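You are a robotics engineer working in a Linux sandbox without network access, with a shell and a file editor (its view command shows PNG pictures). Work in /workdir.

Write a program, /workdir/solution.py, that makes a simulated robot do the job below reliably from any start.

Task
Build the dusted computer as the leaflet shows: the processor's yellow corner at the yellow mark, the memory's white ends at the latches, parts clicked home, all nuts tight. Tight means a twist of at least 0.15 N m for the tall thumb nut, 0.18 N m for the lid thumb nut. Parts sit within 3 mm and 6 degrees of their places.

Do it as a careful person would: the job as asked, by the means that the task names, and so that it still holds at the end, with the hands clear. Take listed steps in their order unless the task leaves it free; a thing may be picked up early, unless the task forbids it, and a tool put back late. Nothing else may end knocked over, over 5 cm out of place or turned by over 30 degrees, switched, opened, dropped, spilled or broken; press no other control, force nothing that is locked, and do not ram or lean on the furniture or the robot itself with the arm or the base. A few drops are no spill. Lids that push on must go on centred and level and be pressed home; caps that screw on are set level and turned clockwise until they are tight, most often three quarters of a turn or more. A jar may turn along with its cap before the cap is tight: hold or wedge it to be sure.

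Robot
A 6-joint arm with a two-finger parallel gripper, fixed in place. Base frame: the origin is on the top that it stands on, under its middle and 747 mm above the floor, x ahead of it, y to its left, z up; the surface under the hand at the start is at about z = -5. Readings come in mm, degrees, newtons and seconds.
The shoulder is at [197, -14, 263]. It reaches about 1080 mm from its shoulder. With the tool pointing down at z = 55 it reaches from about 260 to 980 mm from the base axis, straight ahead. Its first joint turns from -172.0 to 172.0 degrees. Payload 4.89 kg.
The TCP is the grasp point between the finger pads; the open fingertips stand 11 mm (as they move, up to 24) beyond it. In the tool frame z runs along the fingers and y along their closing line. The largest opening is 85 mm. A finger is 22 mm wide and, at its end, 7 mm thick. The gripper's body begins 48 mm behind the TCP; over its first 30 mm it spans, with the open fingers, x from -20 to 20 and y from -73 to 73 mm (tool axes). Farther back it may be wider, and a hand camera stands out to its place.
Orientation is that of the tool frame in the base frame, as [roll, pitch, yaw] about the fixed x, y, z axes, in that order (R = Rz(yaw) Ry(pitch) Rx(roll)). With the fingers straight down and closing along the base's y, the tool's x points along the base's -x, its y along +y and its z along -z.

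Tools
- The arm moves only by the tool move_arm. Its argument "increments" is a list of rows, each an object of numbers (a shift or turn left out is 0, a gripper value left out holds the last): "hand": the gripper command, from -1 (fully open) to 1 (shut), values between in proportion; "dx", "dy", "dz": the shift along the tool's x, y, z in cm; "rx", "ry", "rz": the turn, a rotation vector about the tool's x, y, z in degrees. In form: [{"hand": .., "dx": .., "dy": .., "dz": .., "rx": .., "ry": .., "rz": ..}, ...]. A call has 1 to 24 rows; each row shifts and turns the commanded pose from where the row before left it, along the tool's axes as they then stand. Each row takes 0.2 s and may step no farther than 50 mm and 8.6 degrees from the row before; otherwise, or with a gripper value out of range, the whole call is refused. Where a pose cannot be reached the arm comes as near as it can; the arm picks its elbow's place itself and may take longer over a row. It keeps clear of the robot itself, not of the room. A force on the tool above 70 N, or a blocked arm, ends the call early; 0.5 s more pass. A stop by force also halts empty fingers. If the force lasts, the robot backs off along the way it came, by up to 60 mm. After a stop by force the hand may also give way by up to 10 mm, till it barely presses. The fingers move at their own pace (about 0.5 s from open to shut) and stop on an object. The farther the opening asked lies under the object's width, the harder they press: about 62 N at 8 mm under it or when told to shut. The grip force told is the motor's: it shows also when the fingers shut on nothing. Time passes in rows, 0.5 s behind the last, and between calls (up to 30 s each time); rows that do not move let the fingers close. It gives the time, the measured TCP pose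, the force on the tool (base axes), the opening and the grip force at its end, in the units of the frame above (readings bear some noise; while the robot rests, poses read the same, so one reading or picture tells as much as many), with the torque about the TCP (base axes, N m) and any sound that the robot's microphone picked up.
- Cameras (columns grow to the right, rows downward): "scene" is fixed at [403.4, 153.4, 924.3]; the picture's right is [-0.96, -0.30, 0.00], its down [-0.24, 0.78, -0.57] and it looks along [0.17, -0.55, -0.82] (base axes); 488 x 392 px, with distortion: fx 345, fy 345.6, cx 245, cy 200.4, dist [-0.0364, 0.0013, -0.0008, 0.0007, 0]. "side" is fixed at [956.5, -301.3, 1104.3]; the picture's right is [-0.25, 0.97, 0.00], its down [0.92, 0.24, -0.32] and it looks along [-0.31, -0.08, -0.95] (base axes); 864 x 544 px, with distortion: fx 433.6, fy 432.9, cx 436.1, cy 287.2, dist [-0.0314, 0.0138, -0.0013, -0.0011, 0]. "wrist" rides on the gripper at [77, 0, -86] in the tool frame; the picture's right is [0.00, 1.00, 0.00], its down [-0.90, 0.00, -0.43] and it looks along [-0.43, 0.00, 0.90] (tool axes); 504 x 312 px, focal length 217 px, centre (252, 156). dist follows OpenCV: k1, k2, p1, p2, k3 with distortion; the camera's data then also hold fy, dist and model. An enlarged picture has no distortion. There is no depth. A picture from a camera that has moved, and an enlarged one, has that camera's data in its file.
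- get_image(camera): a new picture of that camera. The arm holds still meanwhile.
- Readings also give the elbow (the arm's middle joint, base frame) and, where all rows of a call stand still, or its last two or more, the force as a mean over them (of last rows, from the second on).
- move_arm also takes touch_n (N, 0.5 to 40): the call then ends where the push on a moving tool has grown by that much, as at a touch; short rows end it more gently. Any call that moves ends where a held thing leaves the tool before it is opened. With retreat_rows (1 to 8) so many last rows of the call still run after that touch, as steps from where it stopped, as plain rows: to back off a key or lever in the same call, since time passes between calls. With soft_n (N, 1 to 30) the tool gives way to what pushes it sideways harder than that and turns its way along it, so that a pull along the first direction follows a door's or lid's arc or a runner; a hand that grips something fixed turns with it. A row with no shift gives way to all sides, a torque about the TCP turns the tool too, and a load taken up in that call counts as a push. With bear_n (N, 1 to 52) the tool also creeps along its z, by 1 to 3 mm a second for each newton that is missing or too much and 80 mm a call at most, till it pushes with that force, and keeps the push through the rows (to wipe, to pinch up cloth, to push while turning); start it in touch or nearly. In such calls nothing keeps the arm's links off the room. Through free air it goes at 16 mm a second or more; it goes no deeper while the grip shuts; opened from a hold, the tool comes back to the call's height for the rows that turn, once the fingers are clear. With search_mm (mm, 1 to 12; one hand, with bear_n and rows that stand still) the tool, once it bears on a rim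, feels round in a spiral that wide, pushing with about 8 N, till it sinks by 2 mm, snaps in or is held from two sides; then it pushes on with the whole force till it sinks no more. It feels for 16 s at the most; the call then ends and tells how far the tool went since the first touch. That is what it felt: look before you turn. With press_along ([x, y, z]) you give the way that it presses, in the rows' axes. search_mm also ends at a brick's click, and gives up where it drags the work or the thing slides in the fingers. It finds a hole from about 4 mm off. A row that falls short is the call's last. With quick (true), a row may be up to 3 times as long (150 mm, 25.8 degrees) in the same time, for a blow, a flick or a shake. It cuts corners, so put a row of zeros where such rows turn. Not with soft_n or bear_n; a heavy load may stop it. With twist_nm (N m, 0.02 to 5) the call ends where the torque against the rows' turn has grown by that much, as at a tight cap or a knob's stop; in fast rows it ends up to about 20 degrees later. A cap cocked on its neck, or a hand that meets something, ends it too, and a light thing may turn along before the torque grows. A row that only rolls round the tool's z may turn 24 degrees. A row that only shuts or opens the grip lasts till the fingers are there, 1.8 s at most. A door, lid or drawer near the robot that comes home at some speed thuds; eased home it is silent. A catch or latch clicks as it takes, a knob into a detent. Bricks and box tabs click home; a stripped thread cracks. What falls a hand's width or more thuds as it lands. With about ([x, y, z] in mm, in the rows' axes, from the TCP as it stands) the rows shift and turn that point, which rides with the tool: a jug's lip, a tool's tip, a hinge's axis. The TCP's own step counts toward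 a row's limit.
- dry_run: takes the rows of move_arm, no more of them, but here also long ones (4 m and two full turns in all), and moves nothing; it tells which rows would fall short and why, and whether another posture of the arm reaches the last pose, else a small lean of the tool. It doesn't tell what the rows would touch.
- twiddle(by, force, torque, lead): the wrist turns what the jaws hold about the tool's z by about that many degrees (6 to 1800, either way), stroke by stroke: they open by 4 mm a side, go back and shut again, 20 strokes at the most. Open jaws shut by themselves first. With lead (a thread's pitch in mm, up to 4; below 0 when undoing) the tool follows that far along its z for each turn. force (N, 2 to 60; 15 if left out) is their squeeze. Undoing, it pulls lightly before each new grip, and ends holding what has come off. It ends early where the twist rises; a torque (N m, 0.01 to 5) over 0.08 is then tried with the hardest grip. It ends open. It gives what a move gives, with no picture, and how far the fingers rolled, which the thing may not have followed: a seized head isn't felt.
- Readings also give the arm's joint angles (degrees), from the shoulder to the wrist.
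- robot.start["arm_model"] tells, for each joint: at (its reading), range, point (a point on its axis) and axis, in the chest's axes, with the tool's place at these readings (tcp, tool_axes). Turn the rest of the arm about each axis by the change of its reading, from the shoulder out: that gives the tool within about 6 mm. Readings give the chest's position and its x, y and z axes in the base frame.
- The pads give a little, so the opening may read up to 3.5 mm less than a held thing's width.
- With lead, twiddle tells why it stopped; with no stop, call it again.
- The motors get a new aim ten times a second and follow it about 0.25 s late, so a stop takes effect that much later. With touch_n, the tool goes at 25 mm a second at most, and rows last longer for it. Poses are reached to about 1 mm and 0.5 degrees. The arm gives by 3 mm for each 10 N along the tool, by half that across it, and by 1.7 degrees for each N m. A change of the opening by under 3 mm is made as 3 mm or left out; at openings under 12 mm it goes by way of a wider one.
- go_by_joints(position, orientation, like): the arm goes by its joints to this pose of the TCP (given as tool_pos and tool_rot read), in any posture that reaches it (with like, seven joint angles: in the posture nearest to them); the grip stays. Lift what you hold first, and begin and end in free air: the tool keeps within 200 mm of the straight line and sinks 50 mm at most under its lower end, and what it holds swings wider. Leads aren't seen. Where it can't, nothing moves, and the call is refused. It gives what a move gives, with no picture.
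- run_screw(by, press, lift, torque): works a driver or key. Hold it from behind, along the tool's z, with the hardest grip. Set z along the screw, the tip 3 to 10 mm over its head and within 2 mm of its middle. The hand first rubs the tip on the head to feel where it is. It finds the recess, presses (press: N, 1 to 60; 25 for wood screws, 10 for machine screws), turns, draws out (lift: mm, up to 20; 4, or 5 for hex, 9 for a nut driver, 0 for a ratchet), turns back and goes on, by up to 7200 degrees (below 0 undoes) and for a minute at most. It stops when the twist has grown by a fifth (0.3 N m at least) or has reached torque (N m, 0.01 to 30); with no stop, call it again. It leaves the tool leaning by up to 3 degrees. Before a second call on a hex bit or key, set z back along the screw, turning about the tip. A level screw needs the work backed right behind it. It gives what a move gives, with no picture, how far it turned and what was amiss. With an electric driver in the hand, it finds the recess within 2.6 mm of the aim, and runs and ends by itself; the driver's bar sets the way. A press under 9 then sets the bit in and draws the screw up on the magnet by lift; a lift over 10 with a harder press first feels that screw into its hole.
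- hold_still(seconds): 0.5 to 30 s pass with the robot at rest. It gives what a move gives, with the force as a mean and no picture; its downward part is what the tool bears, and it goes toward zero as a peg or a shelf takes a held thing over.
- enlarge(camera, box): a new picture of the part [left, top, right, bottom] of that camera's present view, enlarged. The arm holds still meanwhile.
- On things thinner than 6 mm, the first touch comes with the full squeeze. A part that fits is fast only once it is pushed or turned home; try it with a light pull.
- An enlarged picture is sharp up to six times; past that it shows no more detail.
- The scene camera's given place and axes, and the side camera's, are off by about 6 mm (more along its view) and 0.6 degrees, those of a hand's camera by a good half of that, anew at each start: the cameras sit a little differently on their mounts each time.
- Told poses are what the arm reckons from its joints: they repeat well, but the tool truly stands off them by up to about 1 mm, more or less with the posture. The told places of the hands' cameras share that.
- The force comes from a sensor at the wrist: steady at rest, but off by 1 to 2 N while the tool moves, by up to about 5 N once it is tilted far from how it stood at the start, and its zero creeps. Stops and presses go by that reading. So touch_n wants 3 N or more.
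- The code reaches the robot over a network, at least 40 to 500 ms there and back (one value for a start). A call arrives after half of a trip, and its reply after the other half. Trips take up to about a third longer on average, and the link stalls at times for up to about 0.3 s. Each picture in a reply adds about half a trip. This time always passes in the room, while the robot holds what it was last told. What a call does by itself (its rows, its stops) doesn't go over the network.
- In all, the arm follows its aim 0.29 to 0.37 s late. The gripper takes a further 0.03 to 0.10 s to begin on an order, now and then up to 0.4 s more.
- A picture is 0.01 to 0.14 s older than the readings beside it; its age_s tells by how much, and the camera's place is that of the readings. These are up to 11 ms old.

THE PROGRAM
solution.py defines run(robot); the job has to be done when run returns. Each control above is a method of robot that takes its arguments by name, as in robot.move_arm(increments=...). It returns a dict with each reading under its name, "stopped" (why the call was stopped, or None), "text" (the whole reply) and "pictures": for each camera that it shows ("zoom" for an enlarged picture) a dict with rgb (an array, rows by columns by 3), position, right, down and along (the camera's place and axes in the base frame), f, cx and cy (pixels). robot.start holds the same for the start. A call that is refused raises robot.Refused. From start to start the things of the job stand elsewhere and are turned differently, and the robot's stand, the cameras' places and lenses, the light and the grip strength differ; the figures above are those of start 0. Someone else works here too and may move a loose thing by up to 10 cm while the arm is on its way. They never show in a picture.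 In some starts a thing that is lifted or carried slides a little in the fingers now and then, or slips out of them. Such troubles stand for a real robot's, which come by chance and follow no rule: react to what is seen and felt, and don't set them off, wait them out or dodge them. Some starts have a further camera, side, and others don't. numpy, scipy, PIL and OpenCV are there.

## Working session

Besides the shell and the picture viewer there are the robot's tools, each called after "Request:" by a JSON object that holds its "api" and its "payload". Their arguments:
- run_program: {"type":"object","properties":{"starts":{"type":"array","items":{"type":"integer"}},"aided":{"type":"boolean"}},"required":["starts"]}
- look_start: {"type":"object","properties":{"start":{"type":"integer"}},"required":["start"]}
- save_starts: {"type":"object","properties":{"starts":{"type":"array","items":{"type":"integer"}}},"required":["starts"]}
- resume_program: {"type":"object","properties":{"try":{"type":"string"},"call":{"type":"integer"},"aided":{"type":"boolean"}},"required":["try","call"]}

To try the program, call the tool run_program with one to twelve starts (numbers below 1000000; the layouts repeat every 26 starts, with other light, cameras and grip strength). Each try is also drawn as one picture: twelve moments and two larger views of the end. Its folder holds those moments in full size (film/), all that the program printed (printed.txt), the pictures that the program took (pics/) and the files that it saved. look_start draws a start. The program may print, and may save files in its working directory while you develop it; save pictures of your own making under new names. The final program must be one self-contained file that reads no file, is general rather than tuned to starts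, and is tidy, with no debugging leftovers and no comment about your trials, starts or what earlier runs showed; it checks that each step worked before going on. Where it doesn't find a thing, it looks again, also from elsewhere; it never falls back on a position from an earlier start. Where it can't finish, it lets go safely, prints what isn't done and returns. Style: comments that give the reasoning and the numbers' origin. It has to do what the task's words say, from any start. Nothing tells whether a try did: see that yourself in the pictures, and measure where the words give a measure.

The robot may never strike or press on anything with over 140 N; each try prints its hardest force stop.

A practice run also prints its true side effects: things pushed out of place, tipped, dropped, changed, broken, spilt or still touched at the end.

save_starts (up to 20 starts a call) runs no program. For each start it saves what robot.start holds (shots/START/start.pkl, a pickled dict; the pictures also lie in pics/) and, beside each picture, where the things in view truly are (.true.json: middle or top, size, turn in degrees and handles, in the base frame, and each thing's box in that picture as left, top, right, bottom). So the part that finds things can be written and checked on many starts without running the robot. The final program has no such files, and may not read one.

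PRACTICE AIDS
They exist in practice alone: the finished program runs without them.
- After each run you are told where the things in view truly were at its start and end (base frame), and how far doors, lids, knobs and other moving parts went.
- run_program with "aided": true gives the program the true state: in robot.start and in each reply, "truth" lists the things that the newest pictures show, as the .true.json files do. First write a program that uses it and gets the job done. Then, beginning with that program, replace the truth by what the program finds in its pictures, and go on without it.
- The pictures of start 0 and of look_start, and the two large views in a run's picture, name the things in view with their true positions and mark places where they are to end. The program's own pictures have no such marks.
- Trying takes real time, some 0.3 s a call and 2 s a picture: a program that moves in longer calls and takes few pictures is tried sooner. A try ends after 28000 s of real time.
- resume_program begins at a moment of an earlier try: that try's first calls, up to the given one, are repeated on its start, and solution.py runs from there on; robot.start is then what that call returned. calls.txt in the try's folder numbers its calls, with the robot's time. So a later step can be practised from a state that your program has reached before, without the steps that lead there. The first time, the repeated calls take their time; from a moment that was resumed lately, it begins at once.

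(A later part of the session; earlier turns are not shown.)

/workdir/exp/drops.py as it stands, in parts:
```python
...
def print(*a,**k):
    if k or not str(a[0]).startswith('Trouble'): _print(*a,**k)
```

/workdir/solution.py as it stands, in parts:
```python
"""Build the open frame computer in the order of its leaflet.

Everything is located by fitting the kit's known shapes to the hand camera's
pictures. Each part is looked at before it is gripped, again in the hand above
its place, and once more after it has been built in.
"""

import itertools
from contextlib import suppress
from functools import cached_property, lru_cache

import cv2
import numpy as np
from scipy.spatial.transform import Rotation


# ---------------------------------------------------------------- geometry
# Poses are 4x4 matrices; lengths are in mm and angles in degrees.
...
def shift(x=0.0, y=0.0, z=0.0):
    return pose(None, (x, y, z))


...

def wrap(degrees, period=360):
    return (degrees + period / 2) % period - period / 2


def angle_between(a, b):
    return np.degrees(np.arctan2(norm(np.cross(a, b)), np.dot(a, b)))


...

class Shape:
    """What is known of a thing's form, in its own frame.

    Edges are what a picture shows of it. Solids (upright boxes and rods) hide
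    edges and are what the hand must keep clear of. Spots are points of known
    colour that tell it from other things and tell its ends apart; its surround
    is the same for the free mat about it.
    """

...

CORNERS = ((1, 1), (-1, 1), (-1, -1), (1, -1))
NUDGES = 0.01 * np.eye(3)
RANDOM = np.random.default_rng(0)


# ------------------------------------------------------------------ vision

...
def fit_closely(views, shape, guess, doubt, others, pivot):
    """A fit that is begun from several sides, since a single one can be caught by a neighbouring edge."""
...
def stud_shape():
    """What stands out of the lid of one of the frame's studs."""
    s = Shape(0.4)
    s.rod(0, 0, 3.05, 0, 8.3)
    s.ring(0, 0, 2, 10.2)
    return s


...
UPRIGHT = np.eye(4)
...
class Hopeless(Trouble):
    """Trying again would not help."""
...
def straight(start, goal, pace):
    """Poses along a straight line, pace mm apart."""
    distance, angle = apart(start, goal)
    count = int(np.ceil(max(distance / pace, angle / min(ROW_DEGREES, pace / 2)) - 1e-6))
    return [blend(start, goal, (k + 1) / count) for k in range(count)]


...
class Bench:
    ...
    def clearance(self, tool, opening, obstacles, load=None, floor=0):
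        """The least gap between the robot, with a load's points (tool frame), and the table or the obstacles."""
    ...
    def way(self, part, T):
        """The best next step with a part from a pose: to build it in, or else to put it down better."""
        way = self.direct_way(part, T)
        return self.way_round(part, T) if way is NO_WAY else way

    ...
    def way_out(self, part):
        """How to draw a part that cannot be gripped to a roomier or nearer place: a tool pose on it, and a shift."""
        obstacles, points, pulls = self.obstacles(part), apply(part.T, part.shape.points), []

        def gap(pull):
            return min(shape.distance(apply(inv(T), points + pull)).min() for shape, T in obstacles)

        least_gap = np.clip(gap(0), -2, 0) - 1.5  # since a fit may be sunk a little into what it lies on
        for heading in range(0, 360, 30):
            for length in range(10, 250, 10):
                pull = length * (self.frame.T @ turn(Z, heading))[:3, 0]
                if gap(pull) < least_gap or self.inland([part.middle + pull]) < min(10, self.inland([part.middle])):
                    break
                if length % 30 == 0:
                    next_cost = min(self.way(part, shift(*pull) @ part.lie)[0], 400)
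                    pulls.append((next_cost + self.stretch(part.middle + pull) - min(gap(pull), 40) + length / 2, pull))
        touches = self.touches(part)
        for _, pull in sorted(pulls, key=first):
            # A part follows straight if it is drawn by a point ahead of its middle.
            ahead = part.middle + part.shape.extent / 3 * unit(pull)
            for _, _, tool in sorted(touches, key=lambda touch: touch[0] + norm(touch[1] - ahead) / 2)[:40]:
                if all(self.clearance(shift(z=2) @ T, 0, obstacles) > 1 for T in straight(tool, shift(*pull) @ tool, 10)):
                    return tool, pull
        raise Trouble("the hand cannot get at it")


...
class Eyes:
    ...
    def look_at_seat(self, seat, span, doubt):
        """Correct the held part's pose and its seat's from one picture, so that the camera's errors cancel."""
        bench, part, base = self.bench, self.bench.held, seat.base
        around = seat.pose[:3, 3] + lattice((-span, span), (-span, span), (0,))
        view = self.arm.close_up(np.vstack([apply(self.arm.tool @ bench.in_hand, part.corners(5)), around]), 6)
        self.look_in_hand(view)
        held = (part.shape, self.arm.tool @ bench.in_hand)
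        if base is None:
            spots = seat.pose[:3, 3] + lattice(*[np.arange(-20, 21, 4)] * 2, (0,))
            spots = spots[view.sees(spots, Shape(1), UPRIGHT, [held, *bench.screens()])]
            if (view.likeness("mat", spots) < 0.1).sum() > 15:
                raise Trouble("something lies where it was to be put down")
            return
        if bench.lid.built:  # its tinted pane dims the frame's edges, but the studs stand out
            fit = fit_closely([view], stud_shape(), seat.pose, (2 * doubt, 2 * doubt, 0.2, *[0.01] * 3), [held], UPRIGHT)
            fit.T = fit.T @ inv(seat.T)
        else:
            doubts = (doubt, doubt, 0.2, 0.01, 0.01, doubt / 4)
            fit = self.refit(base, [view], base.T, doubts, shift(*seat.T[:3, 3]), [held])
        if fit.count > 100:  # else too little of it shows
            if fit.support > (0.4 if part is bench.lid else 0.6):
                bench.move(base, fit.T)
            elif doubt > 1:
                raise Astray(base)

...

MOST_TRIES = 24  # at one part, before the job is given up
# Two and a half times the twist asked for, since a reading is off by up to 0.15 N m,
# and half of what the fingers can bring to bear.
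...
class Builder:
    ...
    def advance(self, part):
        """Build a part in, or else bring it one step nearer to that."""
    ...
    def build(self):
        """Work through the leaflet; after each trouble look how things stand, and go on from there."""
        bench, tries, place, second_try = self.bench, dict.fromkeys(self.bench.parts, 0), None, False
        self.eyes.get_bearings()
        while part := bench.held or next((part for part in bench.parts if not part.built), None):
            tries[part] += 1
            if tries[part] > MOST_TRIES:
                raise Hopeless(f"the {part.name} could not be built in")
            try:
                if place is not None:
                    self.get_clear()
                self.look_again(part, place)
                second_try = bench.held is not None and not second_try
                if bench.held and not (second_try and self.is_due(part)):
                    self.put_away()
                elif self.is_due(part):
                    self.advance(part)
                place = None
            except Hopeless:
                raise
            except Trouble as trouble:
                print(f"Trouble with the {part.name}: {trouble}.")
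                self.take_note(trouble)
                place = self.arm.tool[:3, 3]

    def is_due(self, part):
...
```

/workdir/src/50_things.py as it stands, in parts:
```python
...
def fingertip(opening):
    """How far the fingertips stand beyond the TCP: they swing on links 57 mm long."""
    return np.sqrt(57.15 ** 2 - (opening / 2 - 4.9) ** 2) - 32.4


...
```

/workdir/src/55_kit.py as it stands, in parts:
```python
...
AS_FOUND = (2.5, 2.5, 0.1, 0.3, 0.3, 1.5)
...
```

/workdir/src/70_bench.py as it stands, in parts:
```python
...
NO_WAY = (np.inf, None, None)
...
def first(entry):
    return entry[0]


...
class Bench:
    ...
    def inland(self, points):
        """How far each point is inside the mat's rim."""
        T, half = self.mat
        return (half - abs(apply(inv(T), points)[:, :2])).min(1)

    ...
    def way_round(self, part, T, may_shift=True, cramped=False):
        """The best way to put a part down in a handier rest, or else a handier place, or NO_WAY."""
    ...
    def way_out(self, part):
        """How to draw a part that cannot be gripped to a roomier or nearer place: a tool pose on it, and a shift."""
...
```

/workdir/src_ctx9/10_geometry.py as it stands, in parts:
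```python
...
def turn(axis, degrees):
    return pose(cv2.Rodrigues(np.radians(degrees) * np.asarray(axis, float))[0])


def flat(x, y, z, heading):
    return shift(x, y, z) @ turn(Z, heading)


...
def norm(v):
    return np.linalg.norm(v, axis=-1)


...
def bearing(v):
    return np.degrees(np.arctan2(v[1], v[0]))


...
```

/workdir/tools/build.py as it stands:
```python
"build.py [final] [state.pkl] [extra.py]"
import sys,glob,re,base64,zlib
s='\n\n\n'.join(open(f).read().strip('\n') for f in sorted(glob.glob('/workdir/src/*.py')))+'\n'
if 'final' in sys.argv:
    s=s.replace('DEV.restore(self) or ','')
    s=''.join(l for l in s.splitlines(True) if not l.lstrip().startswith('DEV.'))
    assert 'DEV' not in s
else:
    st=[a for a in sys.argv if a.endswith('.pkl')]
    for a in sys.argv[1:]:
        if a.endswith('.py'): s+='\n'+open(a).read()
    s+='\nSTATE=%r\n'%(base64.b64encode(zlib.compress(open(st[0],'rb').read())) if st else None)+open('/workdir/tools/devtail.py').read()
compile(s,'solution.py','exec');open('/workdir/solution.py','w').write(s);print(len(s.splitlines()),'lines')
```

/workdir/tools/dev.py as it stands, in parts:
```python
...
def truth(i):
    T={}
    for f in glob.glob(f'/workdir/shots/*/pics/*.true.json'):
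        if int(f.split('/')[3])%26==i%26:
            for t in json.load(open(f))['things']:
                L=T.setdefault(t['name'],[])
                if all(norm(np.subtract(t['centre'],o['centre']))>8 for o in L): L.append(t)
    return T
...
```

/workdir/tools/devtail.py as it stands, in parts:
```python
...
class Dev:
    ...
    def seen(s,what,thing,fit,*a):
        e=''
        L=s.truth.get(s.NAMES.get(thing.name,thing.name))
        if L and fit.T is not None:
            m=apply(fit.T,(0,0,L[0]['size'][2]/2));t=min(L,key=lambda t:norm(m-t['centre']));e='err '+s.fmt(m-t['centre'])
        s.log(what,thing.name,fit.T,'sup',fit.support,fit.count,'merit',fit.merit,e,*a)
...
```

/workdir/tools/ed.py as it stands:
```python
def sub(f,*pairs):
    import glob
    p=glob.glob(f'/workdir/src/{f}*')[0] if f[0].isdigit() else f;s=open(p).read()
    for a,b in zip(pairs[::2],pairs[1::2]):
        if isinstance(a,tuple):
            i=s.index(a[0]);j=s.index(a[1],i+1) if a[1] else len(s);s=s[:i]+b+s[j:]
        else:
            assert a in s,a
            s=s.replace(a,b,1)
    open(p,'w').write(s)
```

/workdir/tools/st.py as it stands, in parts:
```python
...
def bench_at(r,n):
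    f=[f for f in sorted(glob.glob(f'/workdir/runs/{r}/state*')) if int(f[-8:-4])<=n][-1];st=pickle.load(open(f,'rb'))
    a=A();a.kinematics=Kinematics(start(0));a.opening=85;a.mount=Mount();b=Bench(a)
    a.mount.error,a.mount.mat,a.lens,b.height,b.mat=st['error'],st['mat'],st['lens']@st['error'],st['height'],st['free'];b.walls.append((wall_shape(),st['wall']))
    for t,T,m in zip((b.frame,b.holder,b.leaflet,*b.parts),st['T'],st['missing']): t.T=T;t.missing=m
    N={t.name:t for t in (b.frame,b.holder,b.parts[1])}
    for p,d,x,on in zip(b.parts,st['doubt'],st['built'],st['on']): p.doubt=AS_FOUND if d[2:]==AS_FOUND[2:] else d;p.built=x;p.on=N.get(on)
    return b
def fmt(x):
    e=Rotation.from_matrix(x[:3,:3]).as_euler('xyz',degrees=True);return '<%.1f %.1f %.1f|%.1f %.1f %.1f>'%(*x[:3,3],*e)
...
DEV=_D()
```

```bash
cd /workdir && cat > /tmp/e.py <<'E'
exec(open('/workdir/tools/ed.py').read())
sub('10',("def wrap(","def angle_between"),"")
sub('20','''

CORNERS = ((1, 1), (-1, 1), (-1, -1), (1, -1))
NUDGES = 0.01 * np.eye(3)
RANDOM = np.random.default_rng(0)
''','','''class Shape:''','''CORNERS = ((1, 1), (-1, 1), (-1, -1), (1, -1))
NUDGES = 0.01 * np.eye(3)
RANDOM = np.random.default_rng(0)


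class Shape:''')
sub('70',"""                if all(self.clearance(shift(z=2) @ T, 0, obstacles) > 1 for T in straight(tool, shift(*pull) @ tool, 10)):
""","""                path = straight(tool, shift(*pull) @ tool, 10)
                if all(self.clearance(shift(z=2) @ T, 0, obstacles) > 1 for T in path):
""")
sub('75',"""            fit = fit_closely([view], stud_shape(), seat.pose, (2 * doubt, 2 * doubt, 0.2, *[0.01] * 3), [held], UPRIGHT)
""","""            doubts = (2 * doubt, 2 * doubt, 0.2, 0.01, 0.01, 0.01)
            fit = fit_closely([view], stud_shape(), seat.pose, doubts, [held], UPRIGHT)
""")
sub('00',('"""Build','import itertools'),'''"""Build the open frame computer in the order of its leaflet.

The order is: processor, heat sink, two tall nuts, fan, two memory sticks, network card,
power module, drive, lid, two lid nuts.

Everything is located by fitting the kit's known shapes to the hand camera's pictures, after
that camera has been calibrated on the frame. Each part is looked at before it is gripped, and
again in the hand above its place. It is lowered till it touches, and counts as built in only
when its click has been heard or a picture shows it in its place; nuts are turned till the wrist
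reads the twist. A part that lies on its side or too far out is first put down in a better way.
After any trouble the place is looked at from all sides, and the work goes on from what is seen.

Sizes are measured on the kit, the robot and its table. Limits of force, twist and speed come
from the task and the description of the controls. Costs only rank the choices against each other.
"""

''')
E
python3 /tmp/e.py && python3 tools/build.py final && python3 tools/lint.py && cp solution.py final_a.py && python3 tools/build.py
```

```text
2438 lines
unused attrs set()
triple blank 0
word 594 """How well each row of edge points runs along the picture's edges, blurred by so many mm."""
word 701 """Closed-form joint angles for the posture that the arm starts in (elbow up, wrist outward)."""
word 2282 # Fast while it runs freely, then by small steps with a reading after each.
2546 lines
```

Request:
{"api": "run_program", "payload": {"starts": [182,150,154,157,160,163], "aided": true}}

```text
start 182: the program ran to its end; ended at 1492 s after 1037 calls; force stops 0; side effects: none; picture: runs/041_start182/film.png
truly, at the start (base frame, mm): computer frame middle [602.0, -449.0, 47.0], turned 127.0 degrees; processor middle [290.0, -174.0, 22.0], turned 133.0 degrees; heat sink middle [782.0, -345.0, 10.0], turned -52.0 degrees; window lid middle [843.0, -692.0, 9.0], turned 127.0 degrees; tall thumb nut middle [547.0, -182.0, 6.0], turned -175.0 degrees; tall thumb nut middle [598.0, -137.0, 6.0], turned 117.0 degrees; cooling fan middle [913.0, -514.0, 2.0], turned -162.0 degrees; memory stick middle [451.0, -289.0, 15.0], turned 133.0 degrees; memory stick middle [424.0, -259.0, 15.0], turned 133.0 degrees; network card middle [359.0, -190.0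, 23.0], turned 43.0 degrees; power module middle [522.0, -114.0, 1.0], turned 109.0 degrees; solid state drive middle [394.0, -227.0, 33.0], turned 133.0 degrees; lid thumb nut middle [500.0, -36.0, 3.0], turned 118.0 degrees; lid thumb nut middle [450.0, -83.0, 3.0], turned -10.0 degrees
truly, at the end (base frame, mm): computer frame middle [602.0, -449.0, 47.0], turned 127.0 degrees; processor middle [612.0, -492.0, 18.0], turned 127.0 degrees; heat sink middle [613.0, -492.0, 36.0], turned -54.0 degrees; window lid middle [602.0, -450.0, 99.0], turned 127.0 degrees; tall thumb nut middle [577.0, -518.0, 42.0], turned 13.0 degrees; tall thumb nut middle [647.0, -465.0, 42.0], turned 147.0 degrees; cooling fan middle [612.0, -492.0, 52.0], turned 127.0 degrees; memory stick middle [582.0, -442.0, 30.0], turned 127.0 degrees; memory stick middle [566.0, -421.0, 30.0], turned 127.0 degrees; network card middle [694.0, -455.0, 38.0], turned 127.0 degrees; power module middle [649.0, -386.0, 31.0], turned 126.0 degrees; solid state drive middle [546.0, -374.0, 42.0], turned 127.0 degrees; lid thumb nut middle [458.0, -407.0, 97.0], turned 40.0 degrees; lid thumb nut middle [746.0, -491.0, 96.0], turned -126.0 degrees; leaflet middle [374.0, -582.0, 128.0], turned 138.0 degrees
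Trouble with the tall nut: it slipped out of the fingers.
The computer is built.

start 150: the program ran to its end; ended at 1259 s after 1071 calls; force stops 1, the hardest at 70 N; side effects: none; picture: runs/041_start150/film.png
truly, at the start (base frame, mm): computer frame middle [722.0, -75.0, 47.0], turned 93.0 degrees; processor middle [317.0, -226.0, 22.0], turned -177.0 degrees; heat sink middle [901.0, 102.0, 10.0], turned 102.0 degrees; window lid middle [1016.0, -86.0, 9.0], turned -17.0 degrees; tall thumb nut middle [565.0, 24.0, 6.0], turned -109.0 degrees; tall thumb nut middle [526.0, -45.0, 6.0], turned 94.0 degrees; cooling fan middle [753.0, 110.0, 2.0], turned 107.0 degrees; memory stick middle [508.0, -175.0, 15.0], turned -177.0 degrees; memory stick middle [468.0, -177.0, 15.0], turned -177.0 degrees; network card middle [373.0, -183.0, 23.0], turned 93.0 degrees; power module middle [452.0, -12.0, 1.0], turned -127.0 degrees; solid state drive middle [424.0, -180.0, 33.0], turned -177.0 degrees; lid thumb nut middle [515.0, 119.0, 1.0], turned 157.0 degrees; lid thumb nut middle [512.0, 15.0, 3.0], turned -74.0 degrees; leaflet middle [688.0, -393.0, 128.0], turned -169.0 degrees; parts holder middle [404.0, -181.0, 8.0], turned -177.0 degrees
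truly, at the end (base frame, mm): computer frame middle [721.0, -75.0, 47.0], turned 93.0 degrees; processor middle [705.0, -117.0, 18.0], turned 93.0 degrees; heat sink middle [705.0, -117.0, 36.0], turned 93.0 degrees; window lid middle [721.0, -76.0, 99.0], turned -87.0 degrees; tall thumb nut middle [662.0, -119.0, 42.0], turned 47.0 degrees; tall thumb nut middle [750.0, -114.0, 42.0], turned -160.0 degrees; cooling fan middle [705.0, -117.0, 52.0], turned 93.0 degrees; memory stick middle [708.0, -58.0, 30.0], turned 93.0 degrees; memory stick middle [707.0, -32.0, 30.0], turned 93.0 degrees; network card middle [795.0, -131.0, 38.0], turned 93.0 degrees; power module middle [795.0, -49.0, 31.0], turned 93.0 degrees; solid state drive middle [716.0, 19.0, 42.0], turned -87.0 degrees; lid thumb nut middle [625.0, 39.0, 97.0], turned 94.0 degrees; lid thumb nut middle [818.0, -190.0, 97.0], turned 179.0 degrees; leaflet middle [688.0, -393.0, 128.0], turned -169.0 degrees
Trouble with the fan: the fan was not where it should be.
Trouble with the power module: the hand met something above it.
The computer is built.

start 154: the program ran to its end; ended at 1275 s after 1082 calls; force stops 0; side effects: none; picture: runs/041_start154/film.png
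truly, at the start (base frame, mm): computer frame middle [358.0, -487.0, 50.0], turned -168.0 degrees; processor middle [287.0, -74.0, 25.0], turned 89.0 degrees; heat sink middle [554.0, -780.0, 13.0], turned -21.0 degrees; window lid middle [336.0, -877.0, 12.0], turned 25.0 degrees; tall thumb nut middle [497.0, -318.0, 9.0], turned 146.0 degrees; tall thumb nut middle [465.0, -242.0, 9.0], turned -29.0 degrees; cooling fan middle [516.0, -645.0, 5.0], turned 10.0 degrees; memory stick middle [324.0, -269.0, 18.0], turned 89.0 degrees; memory stick middle [324.0, -229.0, 18.0], turned 89.0 degrees; network card middle [326.0, -134.0, 26.0], turned -1.0 degrees; power module middle [531.0, -262.0, 3.0], turned 20.0 degrees; solid state drive middle [325.0, -185.0, 36.0], turned 89.0 degrees; lid thumb nut middle [500.0, -65.0, 5.0], turned 105.0 degrees; lid thumb nut middle [521.0, -129.0, 5.0], turned -148.0 degrees; leaflet middle [59.0, -908.0, 131.0], turned 80.0 degrees
truly, at the end (base frame, mm): computer frame middle [358.0, -487.0, 50.0], turned -167.0 degrees; processor middle [401.0, -495.0, 21.0], turned -167.0 degrees; heat sink middle [403.0, -496.0, 39.0], turned -167.0 degrees; window lid middle [359.0, -486.0, 102.0], turned 13.0 degrees; tall thumb nut middle [411.0, -539.0, 45.0], turned 116.0 degrees; tall thumb nut middle [392.0, -453.0, 45.0], turned -102.0 degrees; cooling fan middle [403.0, -496.0, 55.0], turned 12.0 degrees; memory stick middle [344.0, -502.0, 33.0], turned -168.0 degrees; memory stick middle [318.0, -508.0, 33.0], turned -167.0 degrees; network card middle [402.0, -405.0, 41.0], turned -168.0 degrees; power module middle [321.0, -418.0, 34.0], turned 12.0 degrees; solid state drive middle [267.0, -507.0, 45.0], turned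 13.0 degrees; lid thumb nut middle [456.0, -373.0, 99.0], turned 12.0 degrees; lid thumb nut middle [261.0, -600.0, 99.0], turned 113.0 degrees; parts holder middle [326.0, -163.0, 10.0], turned 89.0 degrees
The computer is built.

start 157: the program ran to its end; ended at 1862 s after 1494 calls; force stops 0; side effects: none; picture: runs/041_start157/film.png
truly, at the start (base frame, mm): computer frame middle [760.0, -185.0, 42.0], turned 177.0 degrees; processor middle [391.0, -305.0, 18.0], turned -175.0 degrees; heat sink middle [1056.0, 8.0, 6.0], turned 89.0 degrees; window lid middle [1083.0, -194.0, 4.0], turned 111.0 degrees; tall thumb nut middle [564.0, -37.0, 1.0], turned 131.0 degrees; tall thumb nut middle [570.0, -128.0, 1.0], turned 151.0 degrees; cooling fan middle [877.0, -11.0, -3.0], turned -80.0 degrees; memory stick middle [581.0, -248.0, 10.0], turned -175.0 degrees; memory stick middle [541.0, -252.0, 10.0], turned -175.0 degrees; network card middle [446.0, -260.0, 18.0], turned 95.0 degrees; power module middle [427.0, -64.0, -4.0], turned -100.0 degrees; solid state drive middle [497.0, -256.0, 28.0], turned -175.0 degrees; lid thumb nut middle [508.0, -14.0, -2.0], turned -172.0 degrees; lid thumb nut middle [433.0, -141.0, -2.0], turned 132.0 degrees; parts holder middle [477.0, -257.0, 3.0], turned -175.0 degrees; leaflet middle [766.0, -522.0, 123.0], turned 177.0 degrees
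truly, at the end (base frame, mm): computer frame middle [760.0, -185.0, 42.0], turned 177.0 degrees; processor middle [799.0, -205.0, 14.0], turned 177.0 degrees; heat sink middle [799.0, -205.0, 31.0], turned 176.0 degrees; window lid middle [761.0, -184.0, 94.0], turned 177.0 degrees; tall thumb nut middle [802.0, -161.0, 38.0], turned -119.0 degrees; tall thumb nut middle [797.0, -249.0, 37.0], turned -20.0 degrees; cooling fan middle [799.0, -205.0, 47.0], turned -94.0 degrees; memory stick middle [742.0, -196.0, 25.0], turned 177.0 degrees; memory stick middle [716.0, -194.0, 25.0], turned 177.0 degrees; network card middle [824.0, -118.0, 33.0], turned 176.0 degrees; power module middle [742.0, -109.0, 26.0], turned 177.0 degrees; solid state drive middle [666.0, -179.0, 38.0], turned 177.0 degrees; lid thumb nut middle [635.0, -268.0, 92.0], turned 126.0 degrees; lid thumb nut middle [885.0, -102.0, 92.0], turned 60.0 degrees
Trouble with the heat sink: the heat sink was not where it should be.
Trouble with the heat sink: it slipped out of the fingers.
Trouble with the memory stick: it met something above its place.
Trouble with the power module: it slipped out of the fingers.
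Trouble with the power module: the power module was not where it should be.
The computer is built.

start 160: the program ran to its end; ended at 1427 s after 1292 calls; force stops 0; side effects: none; picture: runs/041_start160/film.png
truly, at the start (base frame, mm): computer frame middle [719.0, -303.0, 51.0], turned 5.0 degrees; processor middle [327.0, -392.0, 26.0], turned 173.0 degrees; heat sink middle [1037.0, -166.0, 14.0], turned -118.0 degrees; window lid middle [1031.0, -365.0, 13.0], turned -173.0 degrees; tall thumb nut middle [499.0, -193.0, 10.0], turned -66.0 degrees; tall thumb nut middle [354.0, -205.0, 10.0], turned 84.0 degrees; cooling fan middle [888.0, -123.0, 6.0], turned 170.0 degrees; memory stick middle [525.0, -377.0, 19.0], turned 173.0 degrees; memory stick middle [485.0, -371.0, 19.0], turned 173.0 degrees; network card middle [391.0, -359.0, 27.0], turned 83.0 degrees; power module middle [466.0, -90.0, 4.0], turned 125.0 degrees; solid state drive middle [441.0, -366.0, 37.0], turned 173.0 degrees; lid thumb nut middle [403.0, -205.0, 6.0], turned 88.0 degrees; lid thumb nut middle [297.0, -172.0, 6.0], turned -93.0 degrees; parts holder middle [422.0, -363.0, 11.0], turned 173.0 degrees; leaflet middle [674.0, -609.0, 132.0], turned 167.0 degrees
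truly, at the end (base frame, mm): computer frame middle [717.0, -302.0, 51.0], turned 5.0 degrees; processor middle [676.0, -288.0, 22.0], turned 5.0 degrees; heat sink middle [675.0, -288.0, 40.0], turned -175.0 degrees; window lid middle [717.0, -303.0, 103.0], turned -175.0 degrees; tall thumb nut middle [680.0, -332.0, 46.0], turned 19.0 degrees; tall thumb nut middle [672.0, -244.0, 46.0], turned -128.0 degrees; cooling fan middle [675.0, -288.0, 56.0], turned -175.0 degrees; memory stick middle [734.0, -289.0, 34.0], turned 5.0 degrees; memory stick middle [760.0, -286.0, 34.0], turned 5.0 degrees; network card middle [664.0, -378.0, 42.0], turned 5.0 degrees; power module middle [746.0, -375.0, 35.0], turned -175.0 degrees; solid state drive middle [811.0, -294.0, 46.0], turned -174.0 degrees; lid thumb nut middle [606.0, -403.0, 100.0], turned 58.0 degrees; lid thumb nut middle [829.0, -202.0, 100.0], turned -125.0 degrees; leaflet middle [674.0, -609.0, 132.0], turned 167.0 degrees; parts holder middle [421.0, -363.0, 11.0], turned 173.0 degrees
Trouble with the lid: there is less room beside it than there seemed to be.
The computer is built.

start 163: the program ran to its end; ended at 1272 s after 1337 calls; force stops 0; side effects: none; picture: runs/041_start163/film.png
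truly, at the start (base frame, mm): computer frame middle [751.0, -236.0, 45.0], turned 91.0 degrees; processor middle [388.0, -333.0, 20.0], turned -178.0 degrees; heat sink middle [1107.0, -66.0, 8.0], turned 42.0 degrees; window lid middle [1070.0, -260.0, 7.0], turned -169.0 degrees; tall thumb nut middle [604.0, -78.0, 3.0], turned -61.0 degrees; tall thumb nut middle [525.0, -172.0, 3.0], turned -93.0 degrees; cooling fan middle [949.0, -39.0, 0.0], turned -84.0 degrees; memory stick middle [581.0, -286.0, 13.0], turned -178.0 degrees; memory stick middle [541.0, -288.0, 13.0], turned -178.0 degrees; network card middle [445.0, -291.0, 21.0], turned 92.0 degrees; power module middle [325.0, -423.0, -2.0], turned -170.0 degrees; solid state drive middle [497.0, -289.0, 31.0], turned -178.0 degrees; lid thumb nut middle [502.0, -64.0, 0.0], turned -22.0 degrees; lid thumb nut middle [360.0, -124.0, 0.0], turned 109.0 degrees
truly, at the end (base frame, mm): computer frame middle [751.0, -236.0, 45.0], turned 91.0 degrees; processor middle [734.0, -276.0, 16.0], turned 91.0 degrees; heat sink middle [1197.0, -73.0, 8.0], turned 48.0 degrees; window lid middle [1070.0, -260.0, 7.0], turned -169.0 degrees; tall thumb nut middle [604.0, -78.0, 3.0], turned -61.0 degrees; tall thumb nut middle [525.0, -172.0, 3.0], turned -93.0 degrees; cooling fan middle [949.0, -39.0, 0.0], turned -84.0 degrees; memory stick middle [581.0, -286.0, 13.0], turned -178.0 degrees; memory stick middle [541.0, -288.0, 13.0], turned -178.0 degrees; network card middle [445.0, -291.0, 21.0], turned 92.0 degrees; power module middle [325.0, -423.0, -2.0], turned -170.0 degrees; solid state drive middle [497.0, -289.0, 31.0], turned -178.0 degrees; lid thumb nut middle [502.0, -64.0, 0.0], turned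 -22.0 degrees; lid thumb nut middle [360.0, -124.0, 0.0], turned 109.0 degrees; leaflet middle [699.0, -488.0, 125.0], turned -179.0 degrees; parts holder middle [477.0, -290.0, 5.0], turned -178.0 degrees
Trouble with the heat sink: the heat sink was not where it should be.
Trouble with the heat sink: the hand cannot get at it.
Trouble with the heat sink: the hand cannot get at it.
Trouble with the heat sink: the hand cannot get at it.
Trouble with the heat sink: the hand cannot get at it.
Trouble with the heat sink: the hand cannot get at it.
Trouble with the heat sink: the hand cannot get at it.
Trouble with the heat sink: the hand cannot get at it.
Trouble with the heat sink: the hand cannot get at it.
Trouble with the heat sink: the hand cannot get at it.
Trouble with the heat sink: the hand cannot get at it.
Trouble with the heat sink: the hand cannot get at it.
Trouble with the heat sink: the hand cannot get at it.
Trouble with the heat sink: the hand cannot get at it.
Trouble with the heat sink: the hand cannot get at it.
Trouble with the heat sink: the hand cannot get at it.
Trouble with the heat sink: the hand cannot get at it.
Trouble with the heat sink: the hand cannot get at it.
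Trouble with the heat sink: the hand cannot get at it.
Trouble with the heat sink: the hand cannot get at it.
Trouble with the heat sink: the hand cannot get at it.
Trouble with the heat sink: the hand cannot get at it.
Trouble with the heat sink: the hand cannot get at it.
Trouble with the heat sink: the hand cannot get at it.
Stopped, because the heat sink could not be built in. Not done: heat sink, tall nut, tall nut, fan, memory stick, memory stick, network card, power module, drive, lid, lid nut, lid nut.
```

```bash
cd /workdir; grep -n "TROUBLE\|locate\|pulls" runs/041_start163/log.txt | head -5 | cut -c1-200; n=$(grep -n "TROUBLE power" runs/041_start150/log.txt | cut -d: -f1); sed -n "$((n-8)),$((n+3))p" runs/041_start150/log.txt | cut -c1-330
```

```text
100:379 TROUBLE heat sink the heat sink was not where it should be
119:416 locate heat sink <1197.0 -72.3 -7.4|0.7 -0.2 49.0> sup 0.62 3827 merit 0.60 err [0.09 0.52 -0.37]
122:416 pulls [[173 0.00 150.00] [221 0.00 120.00] [287 0.00 90.00] [346 45.00 78.00] [576 30.00 52.00] [587 15.00 26.00]]
123:416 TROUBLE heat sink the hand cannot get at it
138:457 pulls [[173 0.00 150.00] [221 0.00 120.00] [287 0.00 90.00] [346 45.00 78.00] [576 30.00 52.00] [587 15.00 26.00]]
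678   . move_ 7 touch_n=5 t780 <-59.2 -69.5 122.4|-179.9 0.1 179.9> F [0.40 0.30 -0.70] w 16.70 0.10 stops so far: 1, the hardest at 70 N
679   . move_ 1 t782 <-59.2 -69.5 122.3|-179.9 0.1 179.9> F [0.40 0.10 -0.70] w 85.30 0.00 stops so far: 1, the hardest at 70 N
679 ===== power module real 734
679 way 110.14 <0.0 20.0 25.8|180.0 -50.0 -90.0> <381.0 -335.3 -4.6|0.0 0.0 90.0>
680   . move_ 22 t788 <84.3 271.7 95.5|180.0 39.8 50.0> F [-0.30 0.90 -0.60] w 85.30 0.10 stops so far: 1, the hardest at 70 N
683 refit power module <466.4 -22.5 -0.0|90.0 -0.0 -126.8> sup 0.98 307 merit 0.98 err [-0.03 0.29 -1.03] by [-0.01 0.83 -0.45 0.00 -0.00 0.07]
684   . move_ 1 t790 <83.7 270.9 96.0|180.0 39.8 50.0> F [-0.30 1.20 -0.80] w 59.20 0.00 stops so far: 1, the hardest at 70 N
685   . move_ 5 touch_n=6 t793 <83.6 271.1 58.5|180.0 39.8 50.0> F [-0.40 0.80 -0.80] w 58.80 0.10 out of reach, approached as far as the arm can: row 5 (row 5: the arm would meet the robot's body; short by 10.0 mm and 0.0 degrees) stops so far: 1, the hardest at 70 N
685 TROUBLE power module the hand met something above it
685 ===== power module real 739
686   . move_ 4 touch_n=12 t794 <83.7 271.1 88.6|180.0 39.8 50.0> F [0.00 0.80 -1.50] w 59.20 0.00 stops so far: 1, the hardest at 70 N
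687   . move_ 1 t796 <83.7 271.1 88.6|180.0 39.7 50.0> F [0.10 0.80 -1.20] w 85.30 0.00 stops so far: 1, the hardest at 70 N
```

```bash
cd /workdir && n=$(grep -n "stops so far" runs/041_start150/log.txt | head -1 | cut -d: -f1); sed -n "$((n-5)),$((n+3))p" runs/041_start150/log.txt | cut -c1-250; cat tools/far.py | head -30; cat > /tmp/t.py <<'E'
exec(open('/workdir/tools/st.py').read())
b=bench_at('041_start163',420);p=b.parts[1];b.arm.tool=b.arm.aim=shift(*b.frame.T[:2,3],300)@turn(X,180)
K=b.arm.kinematics;print(K.root,K.upper_arm,K.forearm,K.sideways,K.wrist,K.hand,K.low,K.high)
print(fmt(p.T),norm(p.T[:2,3]-K.root[:2]),b.inland([p.middle]),b.mat[1],fmt(b.mat[0]))
az=bearing(p.middle-K.root)
for lean in (30,40,50,55,60,65,70,75,80):
    o=[]
    for dh in (-45,-30,-15,0,15,30,45):
        best=0
        for r in range(1000,1250,5):
            t=flat(*K.root[:2],0,az)@flat(r,0,b.height+14,dh)@turn(X,180)@turn(Y,lean)@shift(z=-fingertip(52))
            if b.clearance(t,52,[])>0.3: best=r
        o.append(best)
    print(lean,o)
E
python3 /tmp/t.py
```

```text
668   . move_ 14 touch_n=3.50 t765 <-60.0 -70.2 25.4|0.2 -0.1 -0.0> F [-0.60 -0.60 0.00] w 4.80 49.40 stopped in row 6: the force on the tool changed by as much as was asked; the commanded pose now lies on the row's line, as far along as the tool got
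668 height 0 7.42
669   . move_ 5 bear_n=15 t766 <-60.1 -70.5 23.3|0.1 -0.1 -0.0> F [-0.10 2.20 14.10] w 4.80 50.00
670   . move_ 5 bear_n=25 t768 <-60.2 -70.5 22.8|0.1 -0.1 -0.0> F [2.80 3.20 24.40] w 4.80 49.70
671   . move_ 5 bear_n=35 t770 <-59.9 -70.7 21.1|-0.0 -0.1 -0.0> F [2.20 4.50 33.60] w 4.80 49.40
672   . move_ 5 bear_n=45 t771 <-60.3 -70.4 17.3|-0.0 0.0 -0.0> F [-0.30 -0.70 2.00] w 4.80 49.80 heard: snap stops so far: 1, the hardest at 70 N stopped in row 3: the force on the tool passed its limit at 70 N (the readings are from after the stop)
673   . move_ 5 bear_n=45 t773 <-60.0 -70.9 17.3|0.4 0.0 -0.0> F [5.30 12.50 44.10] w 5.10 49.30 stops so far: 1, the hardest at 70 N
674   . move_ 5 t774 <-60.2 -70.8 17.1|-0.1 0.0 -0.0> F [0.20 0.40 18.10] w 4.80 49.80 stops so far: 1, the hardest at 70 N
675   . move_ 2 t775 <-60.2 -70.6 17.0|-0.3 0.0 -0.0> F [-1.10 -3.30 7.70] w 4.80 49.90 stops so far: 1, the hardest at 70 N
"far.py part-index layouts: plannability after a move of up to 10 cm"
__name__='x';exec(open('/workdir/tools/feas.py').read())
for i in map(int,sys.argv[2:]):
    b=world(i);k=int(sys.argv[1]);p=b.parts[k]
    for q in b.parts[:k]: q.T=q.seat.pose;q.built=True;q.missing=False
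    if p.T is None: continue
    T0=p.T;out=bearing(T0[:3,3]-b.arm.kinematics.root);o=[];t0=time.time()
    for d in (0,25,50,75,100):
        p.T=shift(*d*turn(Z,out)[:3,0])@T0
        w=b.direct_way(p,p.lie);w=b.way_round(p,p.lie) if w is NO_WAY else w
        o.append('%d:%s'%(norm((p.T[:3,3]-b.arm.kinematics.root)[:2]),'-' if w is NO_WAY else '%.0f'%w[0]))
        if w is NO_WAY: break
    print(i,'off radial',round(wrap(bearing(T0[:3,0])-out,180)),*o,'%.0fs'%(time.time()-t0),flush=True)
[ 60.    0.  263.2] 425.05949925413853 391.91979270725636 134.08315000000002 100.03078000000005 242.0670900000001 [-170.  -95.    0.    2.  -66. -170. -175.] [170. 112.   0. 164. 273. 170. 175.]
<1197.0 -72.3 -7.4|0.7 -0.2 49.0> 1139.2759400666623 [45.9] [474.56 304.77] <779.3 -338.0 -7.3|0.0 0.0 2.4>
30 [1000, 1020, 1030, 1035, 1035, 1020, 1005]
40 [1010, 1035, 1050, 1060, 1055, 1040, 1020]
50 [1015, 1045, 1065, 1070, 1065, 1055, 1030]
55 [1015, 1045, 1065, 1075, 1070, 1055, 1030]
60 [1005, 0, 0, 0, 0, 1050, 1025]
65 [0, 0, 0, 0, 0, 0, 0]
70 [0, 0, 0, 0, 0, 0, 0]
75 [0, 0, 0, 0, 0, 0, 0]
80 [0, 0, 0, 0, 0, 0, 0]
```

```bash
cd /workdir && cat > tools/far2.py <<'E'
exec(open('/workdir/tools/st.py').read())
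DEV.log=lambda *a:None
k=int(sys.argv[1])
b=bench_at('041_start163',420);p=b.parts[k];b.arm.tool=b.arm.aim=shift(*b.frame.T[:2,3],300)@turn(X,180)
K=b.arm.kinematics;az=bearing(b.parts[1].middle-K.root)
for q in b.parts[:k]: q.T=q.seat.pose;q.built=True;q.missing=False
for h in (0,30,45,60,90,135) if k==1 else (0,22,45,67):
    o=[]
    for r in (1040,1055,1070,1085,1100,1115):
        p.T=flat(*K.root[:2],0,az)@flat(r,0,b.height,h);p.doubt=AS_FOUND
        w=b.way(p,p.lie);w=b.way_round(p,p.lie,cramped=True) if w is NO_WAY else w
        if w is not NO_WAY: o.append('%d:g%.0f'%(r,w[0]));continue
        try: tool,pull=b.way_out(p);o.append('%d:d%.0f'%(r,norm(pull)))
        except Trouble: o.append('%d:-'%r);break
    print(p.name,h,*o,flush=True)
E
(python3 tools/far2.py 1 > /tmp/a.txt & python3 tools/far2.py 4 > /tmp/b.txt; wait; cat /tmp/a.txt /tmp/b.txt)
python3 - <<'E'
exec(open('/workdir/tools/dev.py').read())
for n in ('heat sink','cooling fan','window lid'):
    print(n,sorted((int(norm(np.array(truth(i)[n][0]['centre'][:2])-(60,0))),i) for i in range(26) if n in truth(i))[-9:])
E
```

```text
heat sink 0 1040:g39 1055:g52 1070:g70 1085:g114 1100:-
heat sink 30 1040:g55 1055:g74 1070:g145 1085:-
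heat sink 45 1040:g105 1055:g145 1070:d90 1085:-
heat sink 60 1040:g63 1055:g113 1070:g191 1085:-
heat sink 90 1040:g66 1055:g84 1070:g70 1085:g114 1100:d90 1115:-
heat sink 135 1040:g116 1055:g169 1070:d150 1085:d120 1100:-
fan 0 1040:g65 1055:g83 1070:g83 1085:-
fan 22 1040:g62 1055:g73 1070:g122 1085:-
fan 45 1040:g118 1055:g158 1070:d180 1085:-
fan 67 1040:g84 1055:g83 1070:g155 1085:-
heat sink [(996, 1), (1009, 14), (1010, 2), (1015, 16), (1017, 17), (1021, 10), (1030, 23), (1033, 15), (1049, 7)]
cooling fan [(837, 4), (851, 17), (871, 15), (879, 2), (884, 21), (889, 7), (915, 19), (995, 0), (1049, 25)]
window lid [(1036, 22), (1037, 2), (1037, 4), (1041, 1), (1041, 11), (1041, 16), (1042, 7), (1044, 0), (1047, 14)]
```

```bash
cd /workdir && cat > /tmp/t.py <<'E'
import re,glob,numpy as np
for f in sorted(glob.glob('/workdir/runs/0[234]*/log.txt')):
    L=open(f).read().split('\n');first={};touched=set();o=[];cur=None
    if not any('calib' in l for l in L[:60]): continue
    for l in L:
        if m:=re.match(r'\d+ find (.*?) <(\S+) (\S+)',l): first.setdefault(m[1],[]).append(np.array([float(m[2]),float(m[3])]))
        if m:=re.match(r'\d+ ===== (.*) real',l):
            if m[1]!='stock': cur=m[1]
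        if 'in hand' in l or 'slipped' in l: touched.add(cur)
        if (m:=re.match(r'\d+ locate (.*?) <(\S+) (\S+).*merit (\S+)',l)) and m[1] not in touched and m[1] in first and float(m[4])>.5:
            p=np.array([float(m[2]),float(m[3])]);q=min(first[m[1]],key=lambda q:np.linalg.norm(p-q));touched.add(m[1])
            o.append('%s by %.0f r %.0f>%.0f'%(m[1],np.linalg.norm(p-q),np.linalg.norm(q-(60,0)),np.linalg.norm(p-(60,0))))
    if len(L)>300: print(f[14:-8].replace('_start',':'),*o,end='; ')
E
python3 /tmp/t.py
```

```text
024:6; 025:20; 025:8; 027:1 tall nut by 250 r 509>758 power module by 83 r 390>470 lid by 324 r 1041>723; 027:17; 027:3 tall nut by 170 r 595>756 lid nut by 320 r 347>663; 027:6 frame by 4 r 738>736 fan by 54 r 691>642 power module by 107 r 546>623 holder by 3 r 483>481; 028:1 lid by 79 r 1040>1071; 028:34; 028:37 heat sink by 3 r 999>996 frame by 7 r 705>701; 028:46; 028:52; 029:2; 029:5 holder by 1 r 394>394 frame by 2 r 747>745 lid by 3 r 1029>1030; 029:50 frame by 2 r 572>571 holder by 4 r 315>315; 029:7 fan by 2 r 890>890 frame by 4 r 727>730 power module by 2 r 515>515 holder by 2 r 507>507 tall nut by 2 r 500>501; 029:9 holder by 1 r 445>446 frame by 2 r 737>737; 031:1 lid by 18 r 1041>1025; 032:114 holder by 63 r 419>476; 032:116 heat sink by 79 r 652>723; 032:117; 032:120; 032:122; 032:125; 032:126; 032:127 lid by 88 r 1008>974; 032:129; 036:114 lid nut by 86 r 466>380; 036:117 frame by 4 r 657>654; 036:120; 036:123; 036:125; 036:129; 037:130; 037:131 heat sink by 85 r 996>1076; 037:132; 037:138 lid nut by 56 r 847>903; 037:144; 037:145; 040:134; 040:135; 040:137 heat sink by 5 r 1050>1049; 040:139 heat sink by 86 r 892>808; 040:141; 041:150 fan by 70 r 702>632; 041:154; 041:157 heat sink by 7 r 1004>997; 041:160; 041:163 heat sink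 by 91 r 1048>1139; 041:182; 
```

```bash
cd /workdir && cat > /tmp/e.py <<'E'
exec(open('/workdir/tools/ed.py').read())
sub('80',"MOST_TRIES = 24  # at one part, before the job is given up\n","""MOST_TRIES = 24  # steps with one part, before the job is given up; one that has fallen on its head takes four
MOST_REPEATS = 8  # of the same trouble, with no step done in between
""","""        bench, tries, place, second_try = self.bench, dict.fromkeys(self.bench.parts, 0), None, False
""","""        bench, tries, second_try = self.bench, dict.fromkeys(self.bench.parts, 0), False
        troubles, place = [], None  # since the last step that worked, and where the latest of them was
""","""                    self.advance(part)
                place = None
""","""                    self.advance(part)
                troubles, place = [], None
""","""                place = self.arm.tool[:3, 3]
""","""                troubles, place = [*troubles, str(trouble)], self.arm.tool[:3, 3]
                if troubles.count(str(trouble)) == MOST_REPEATS:
                    raise Hopeless(f"the trouble with the {part.name} lasts: {trouble}") from None
""")
E
python3 /tmp/e.py && python3 tools/build.py final && python3 tools/lint.py && cp solution.py final_b.py; tail -62 solution.py | head -36
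```

```text
2442 lines
unused attrs set()
triple blank 0
word 594 """How well each row of edge points runs along the picture's edges, blurred by so many mm."""
word 701 """Closed-form joint angles for the posture that the arm starts in (elbow up, wrist outward)."""
word 2283 # Fast while it runs freely, then by small steps with a reading after each.

    def look_again(self, part, place):
        """After a trouble at a place, find out how things stand."""
        needed = (self.bench.frame, self.bench.holder, part.seat.base, part)
        if place is not None and not any(thing.missing for thing in needed):
            self.eyes.take_stock(place, NEAR, None)
        for thing in needed:
            if thing.missing:
                self.eyes.seek(thing)

    def build(self):
        """Work through the leaflet; after each trouble look how things stand, and go on from there."""
        bench, tries, second_try = self.bench, dict.fromkeys(self.bench.parts, 0), False
        troubles, place = [], None  # since the last step that worked, and where the latest of them was
        self.eyes.get_bearings()
        while part := bench.held or next((part for part in bench.parts if not part.built), None):
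            tries[part] += 1
            if tries[part] > MOST_TRIES:
                raise Hopeless(f"the {part.name} could not be built in")
            try:
                if place is not None:
                    self.get_clear()
                self.look_again(part, place)
                second_try = bench.held is not None and not second_try
                if bench.held and not (second_try and self.is_due(part)):
                    self.put_away()
                elif self.is_due(part):
                    self.advance(part)
                troubles, place = [], None
            except Hopeless:
                raise
            except Trouble as trouble:
                print(f"Trouble with the {part.name}: {trouble}.")
                self.take_note(trouble)
                troubles, place = [*troubles, str(trouble)], self.arm.tool[:3, 3]
                if troubles.count(str(trouble)) == MOST_REPEATS:
```

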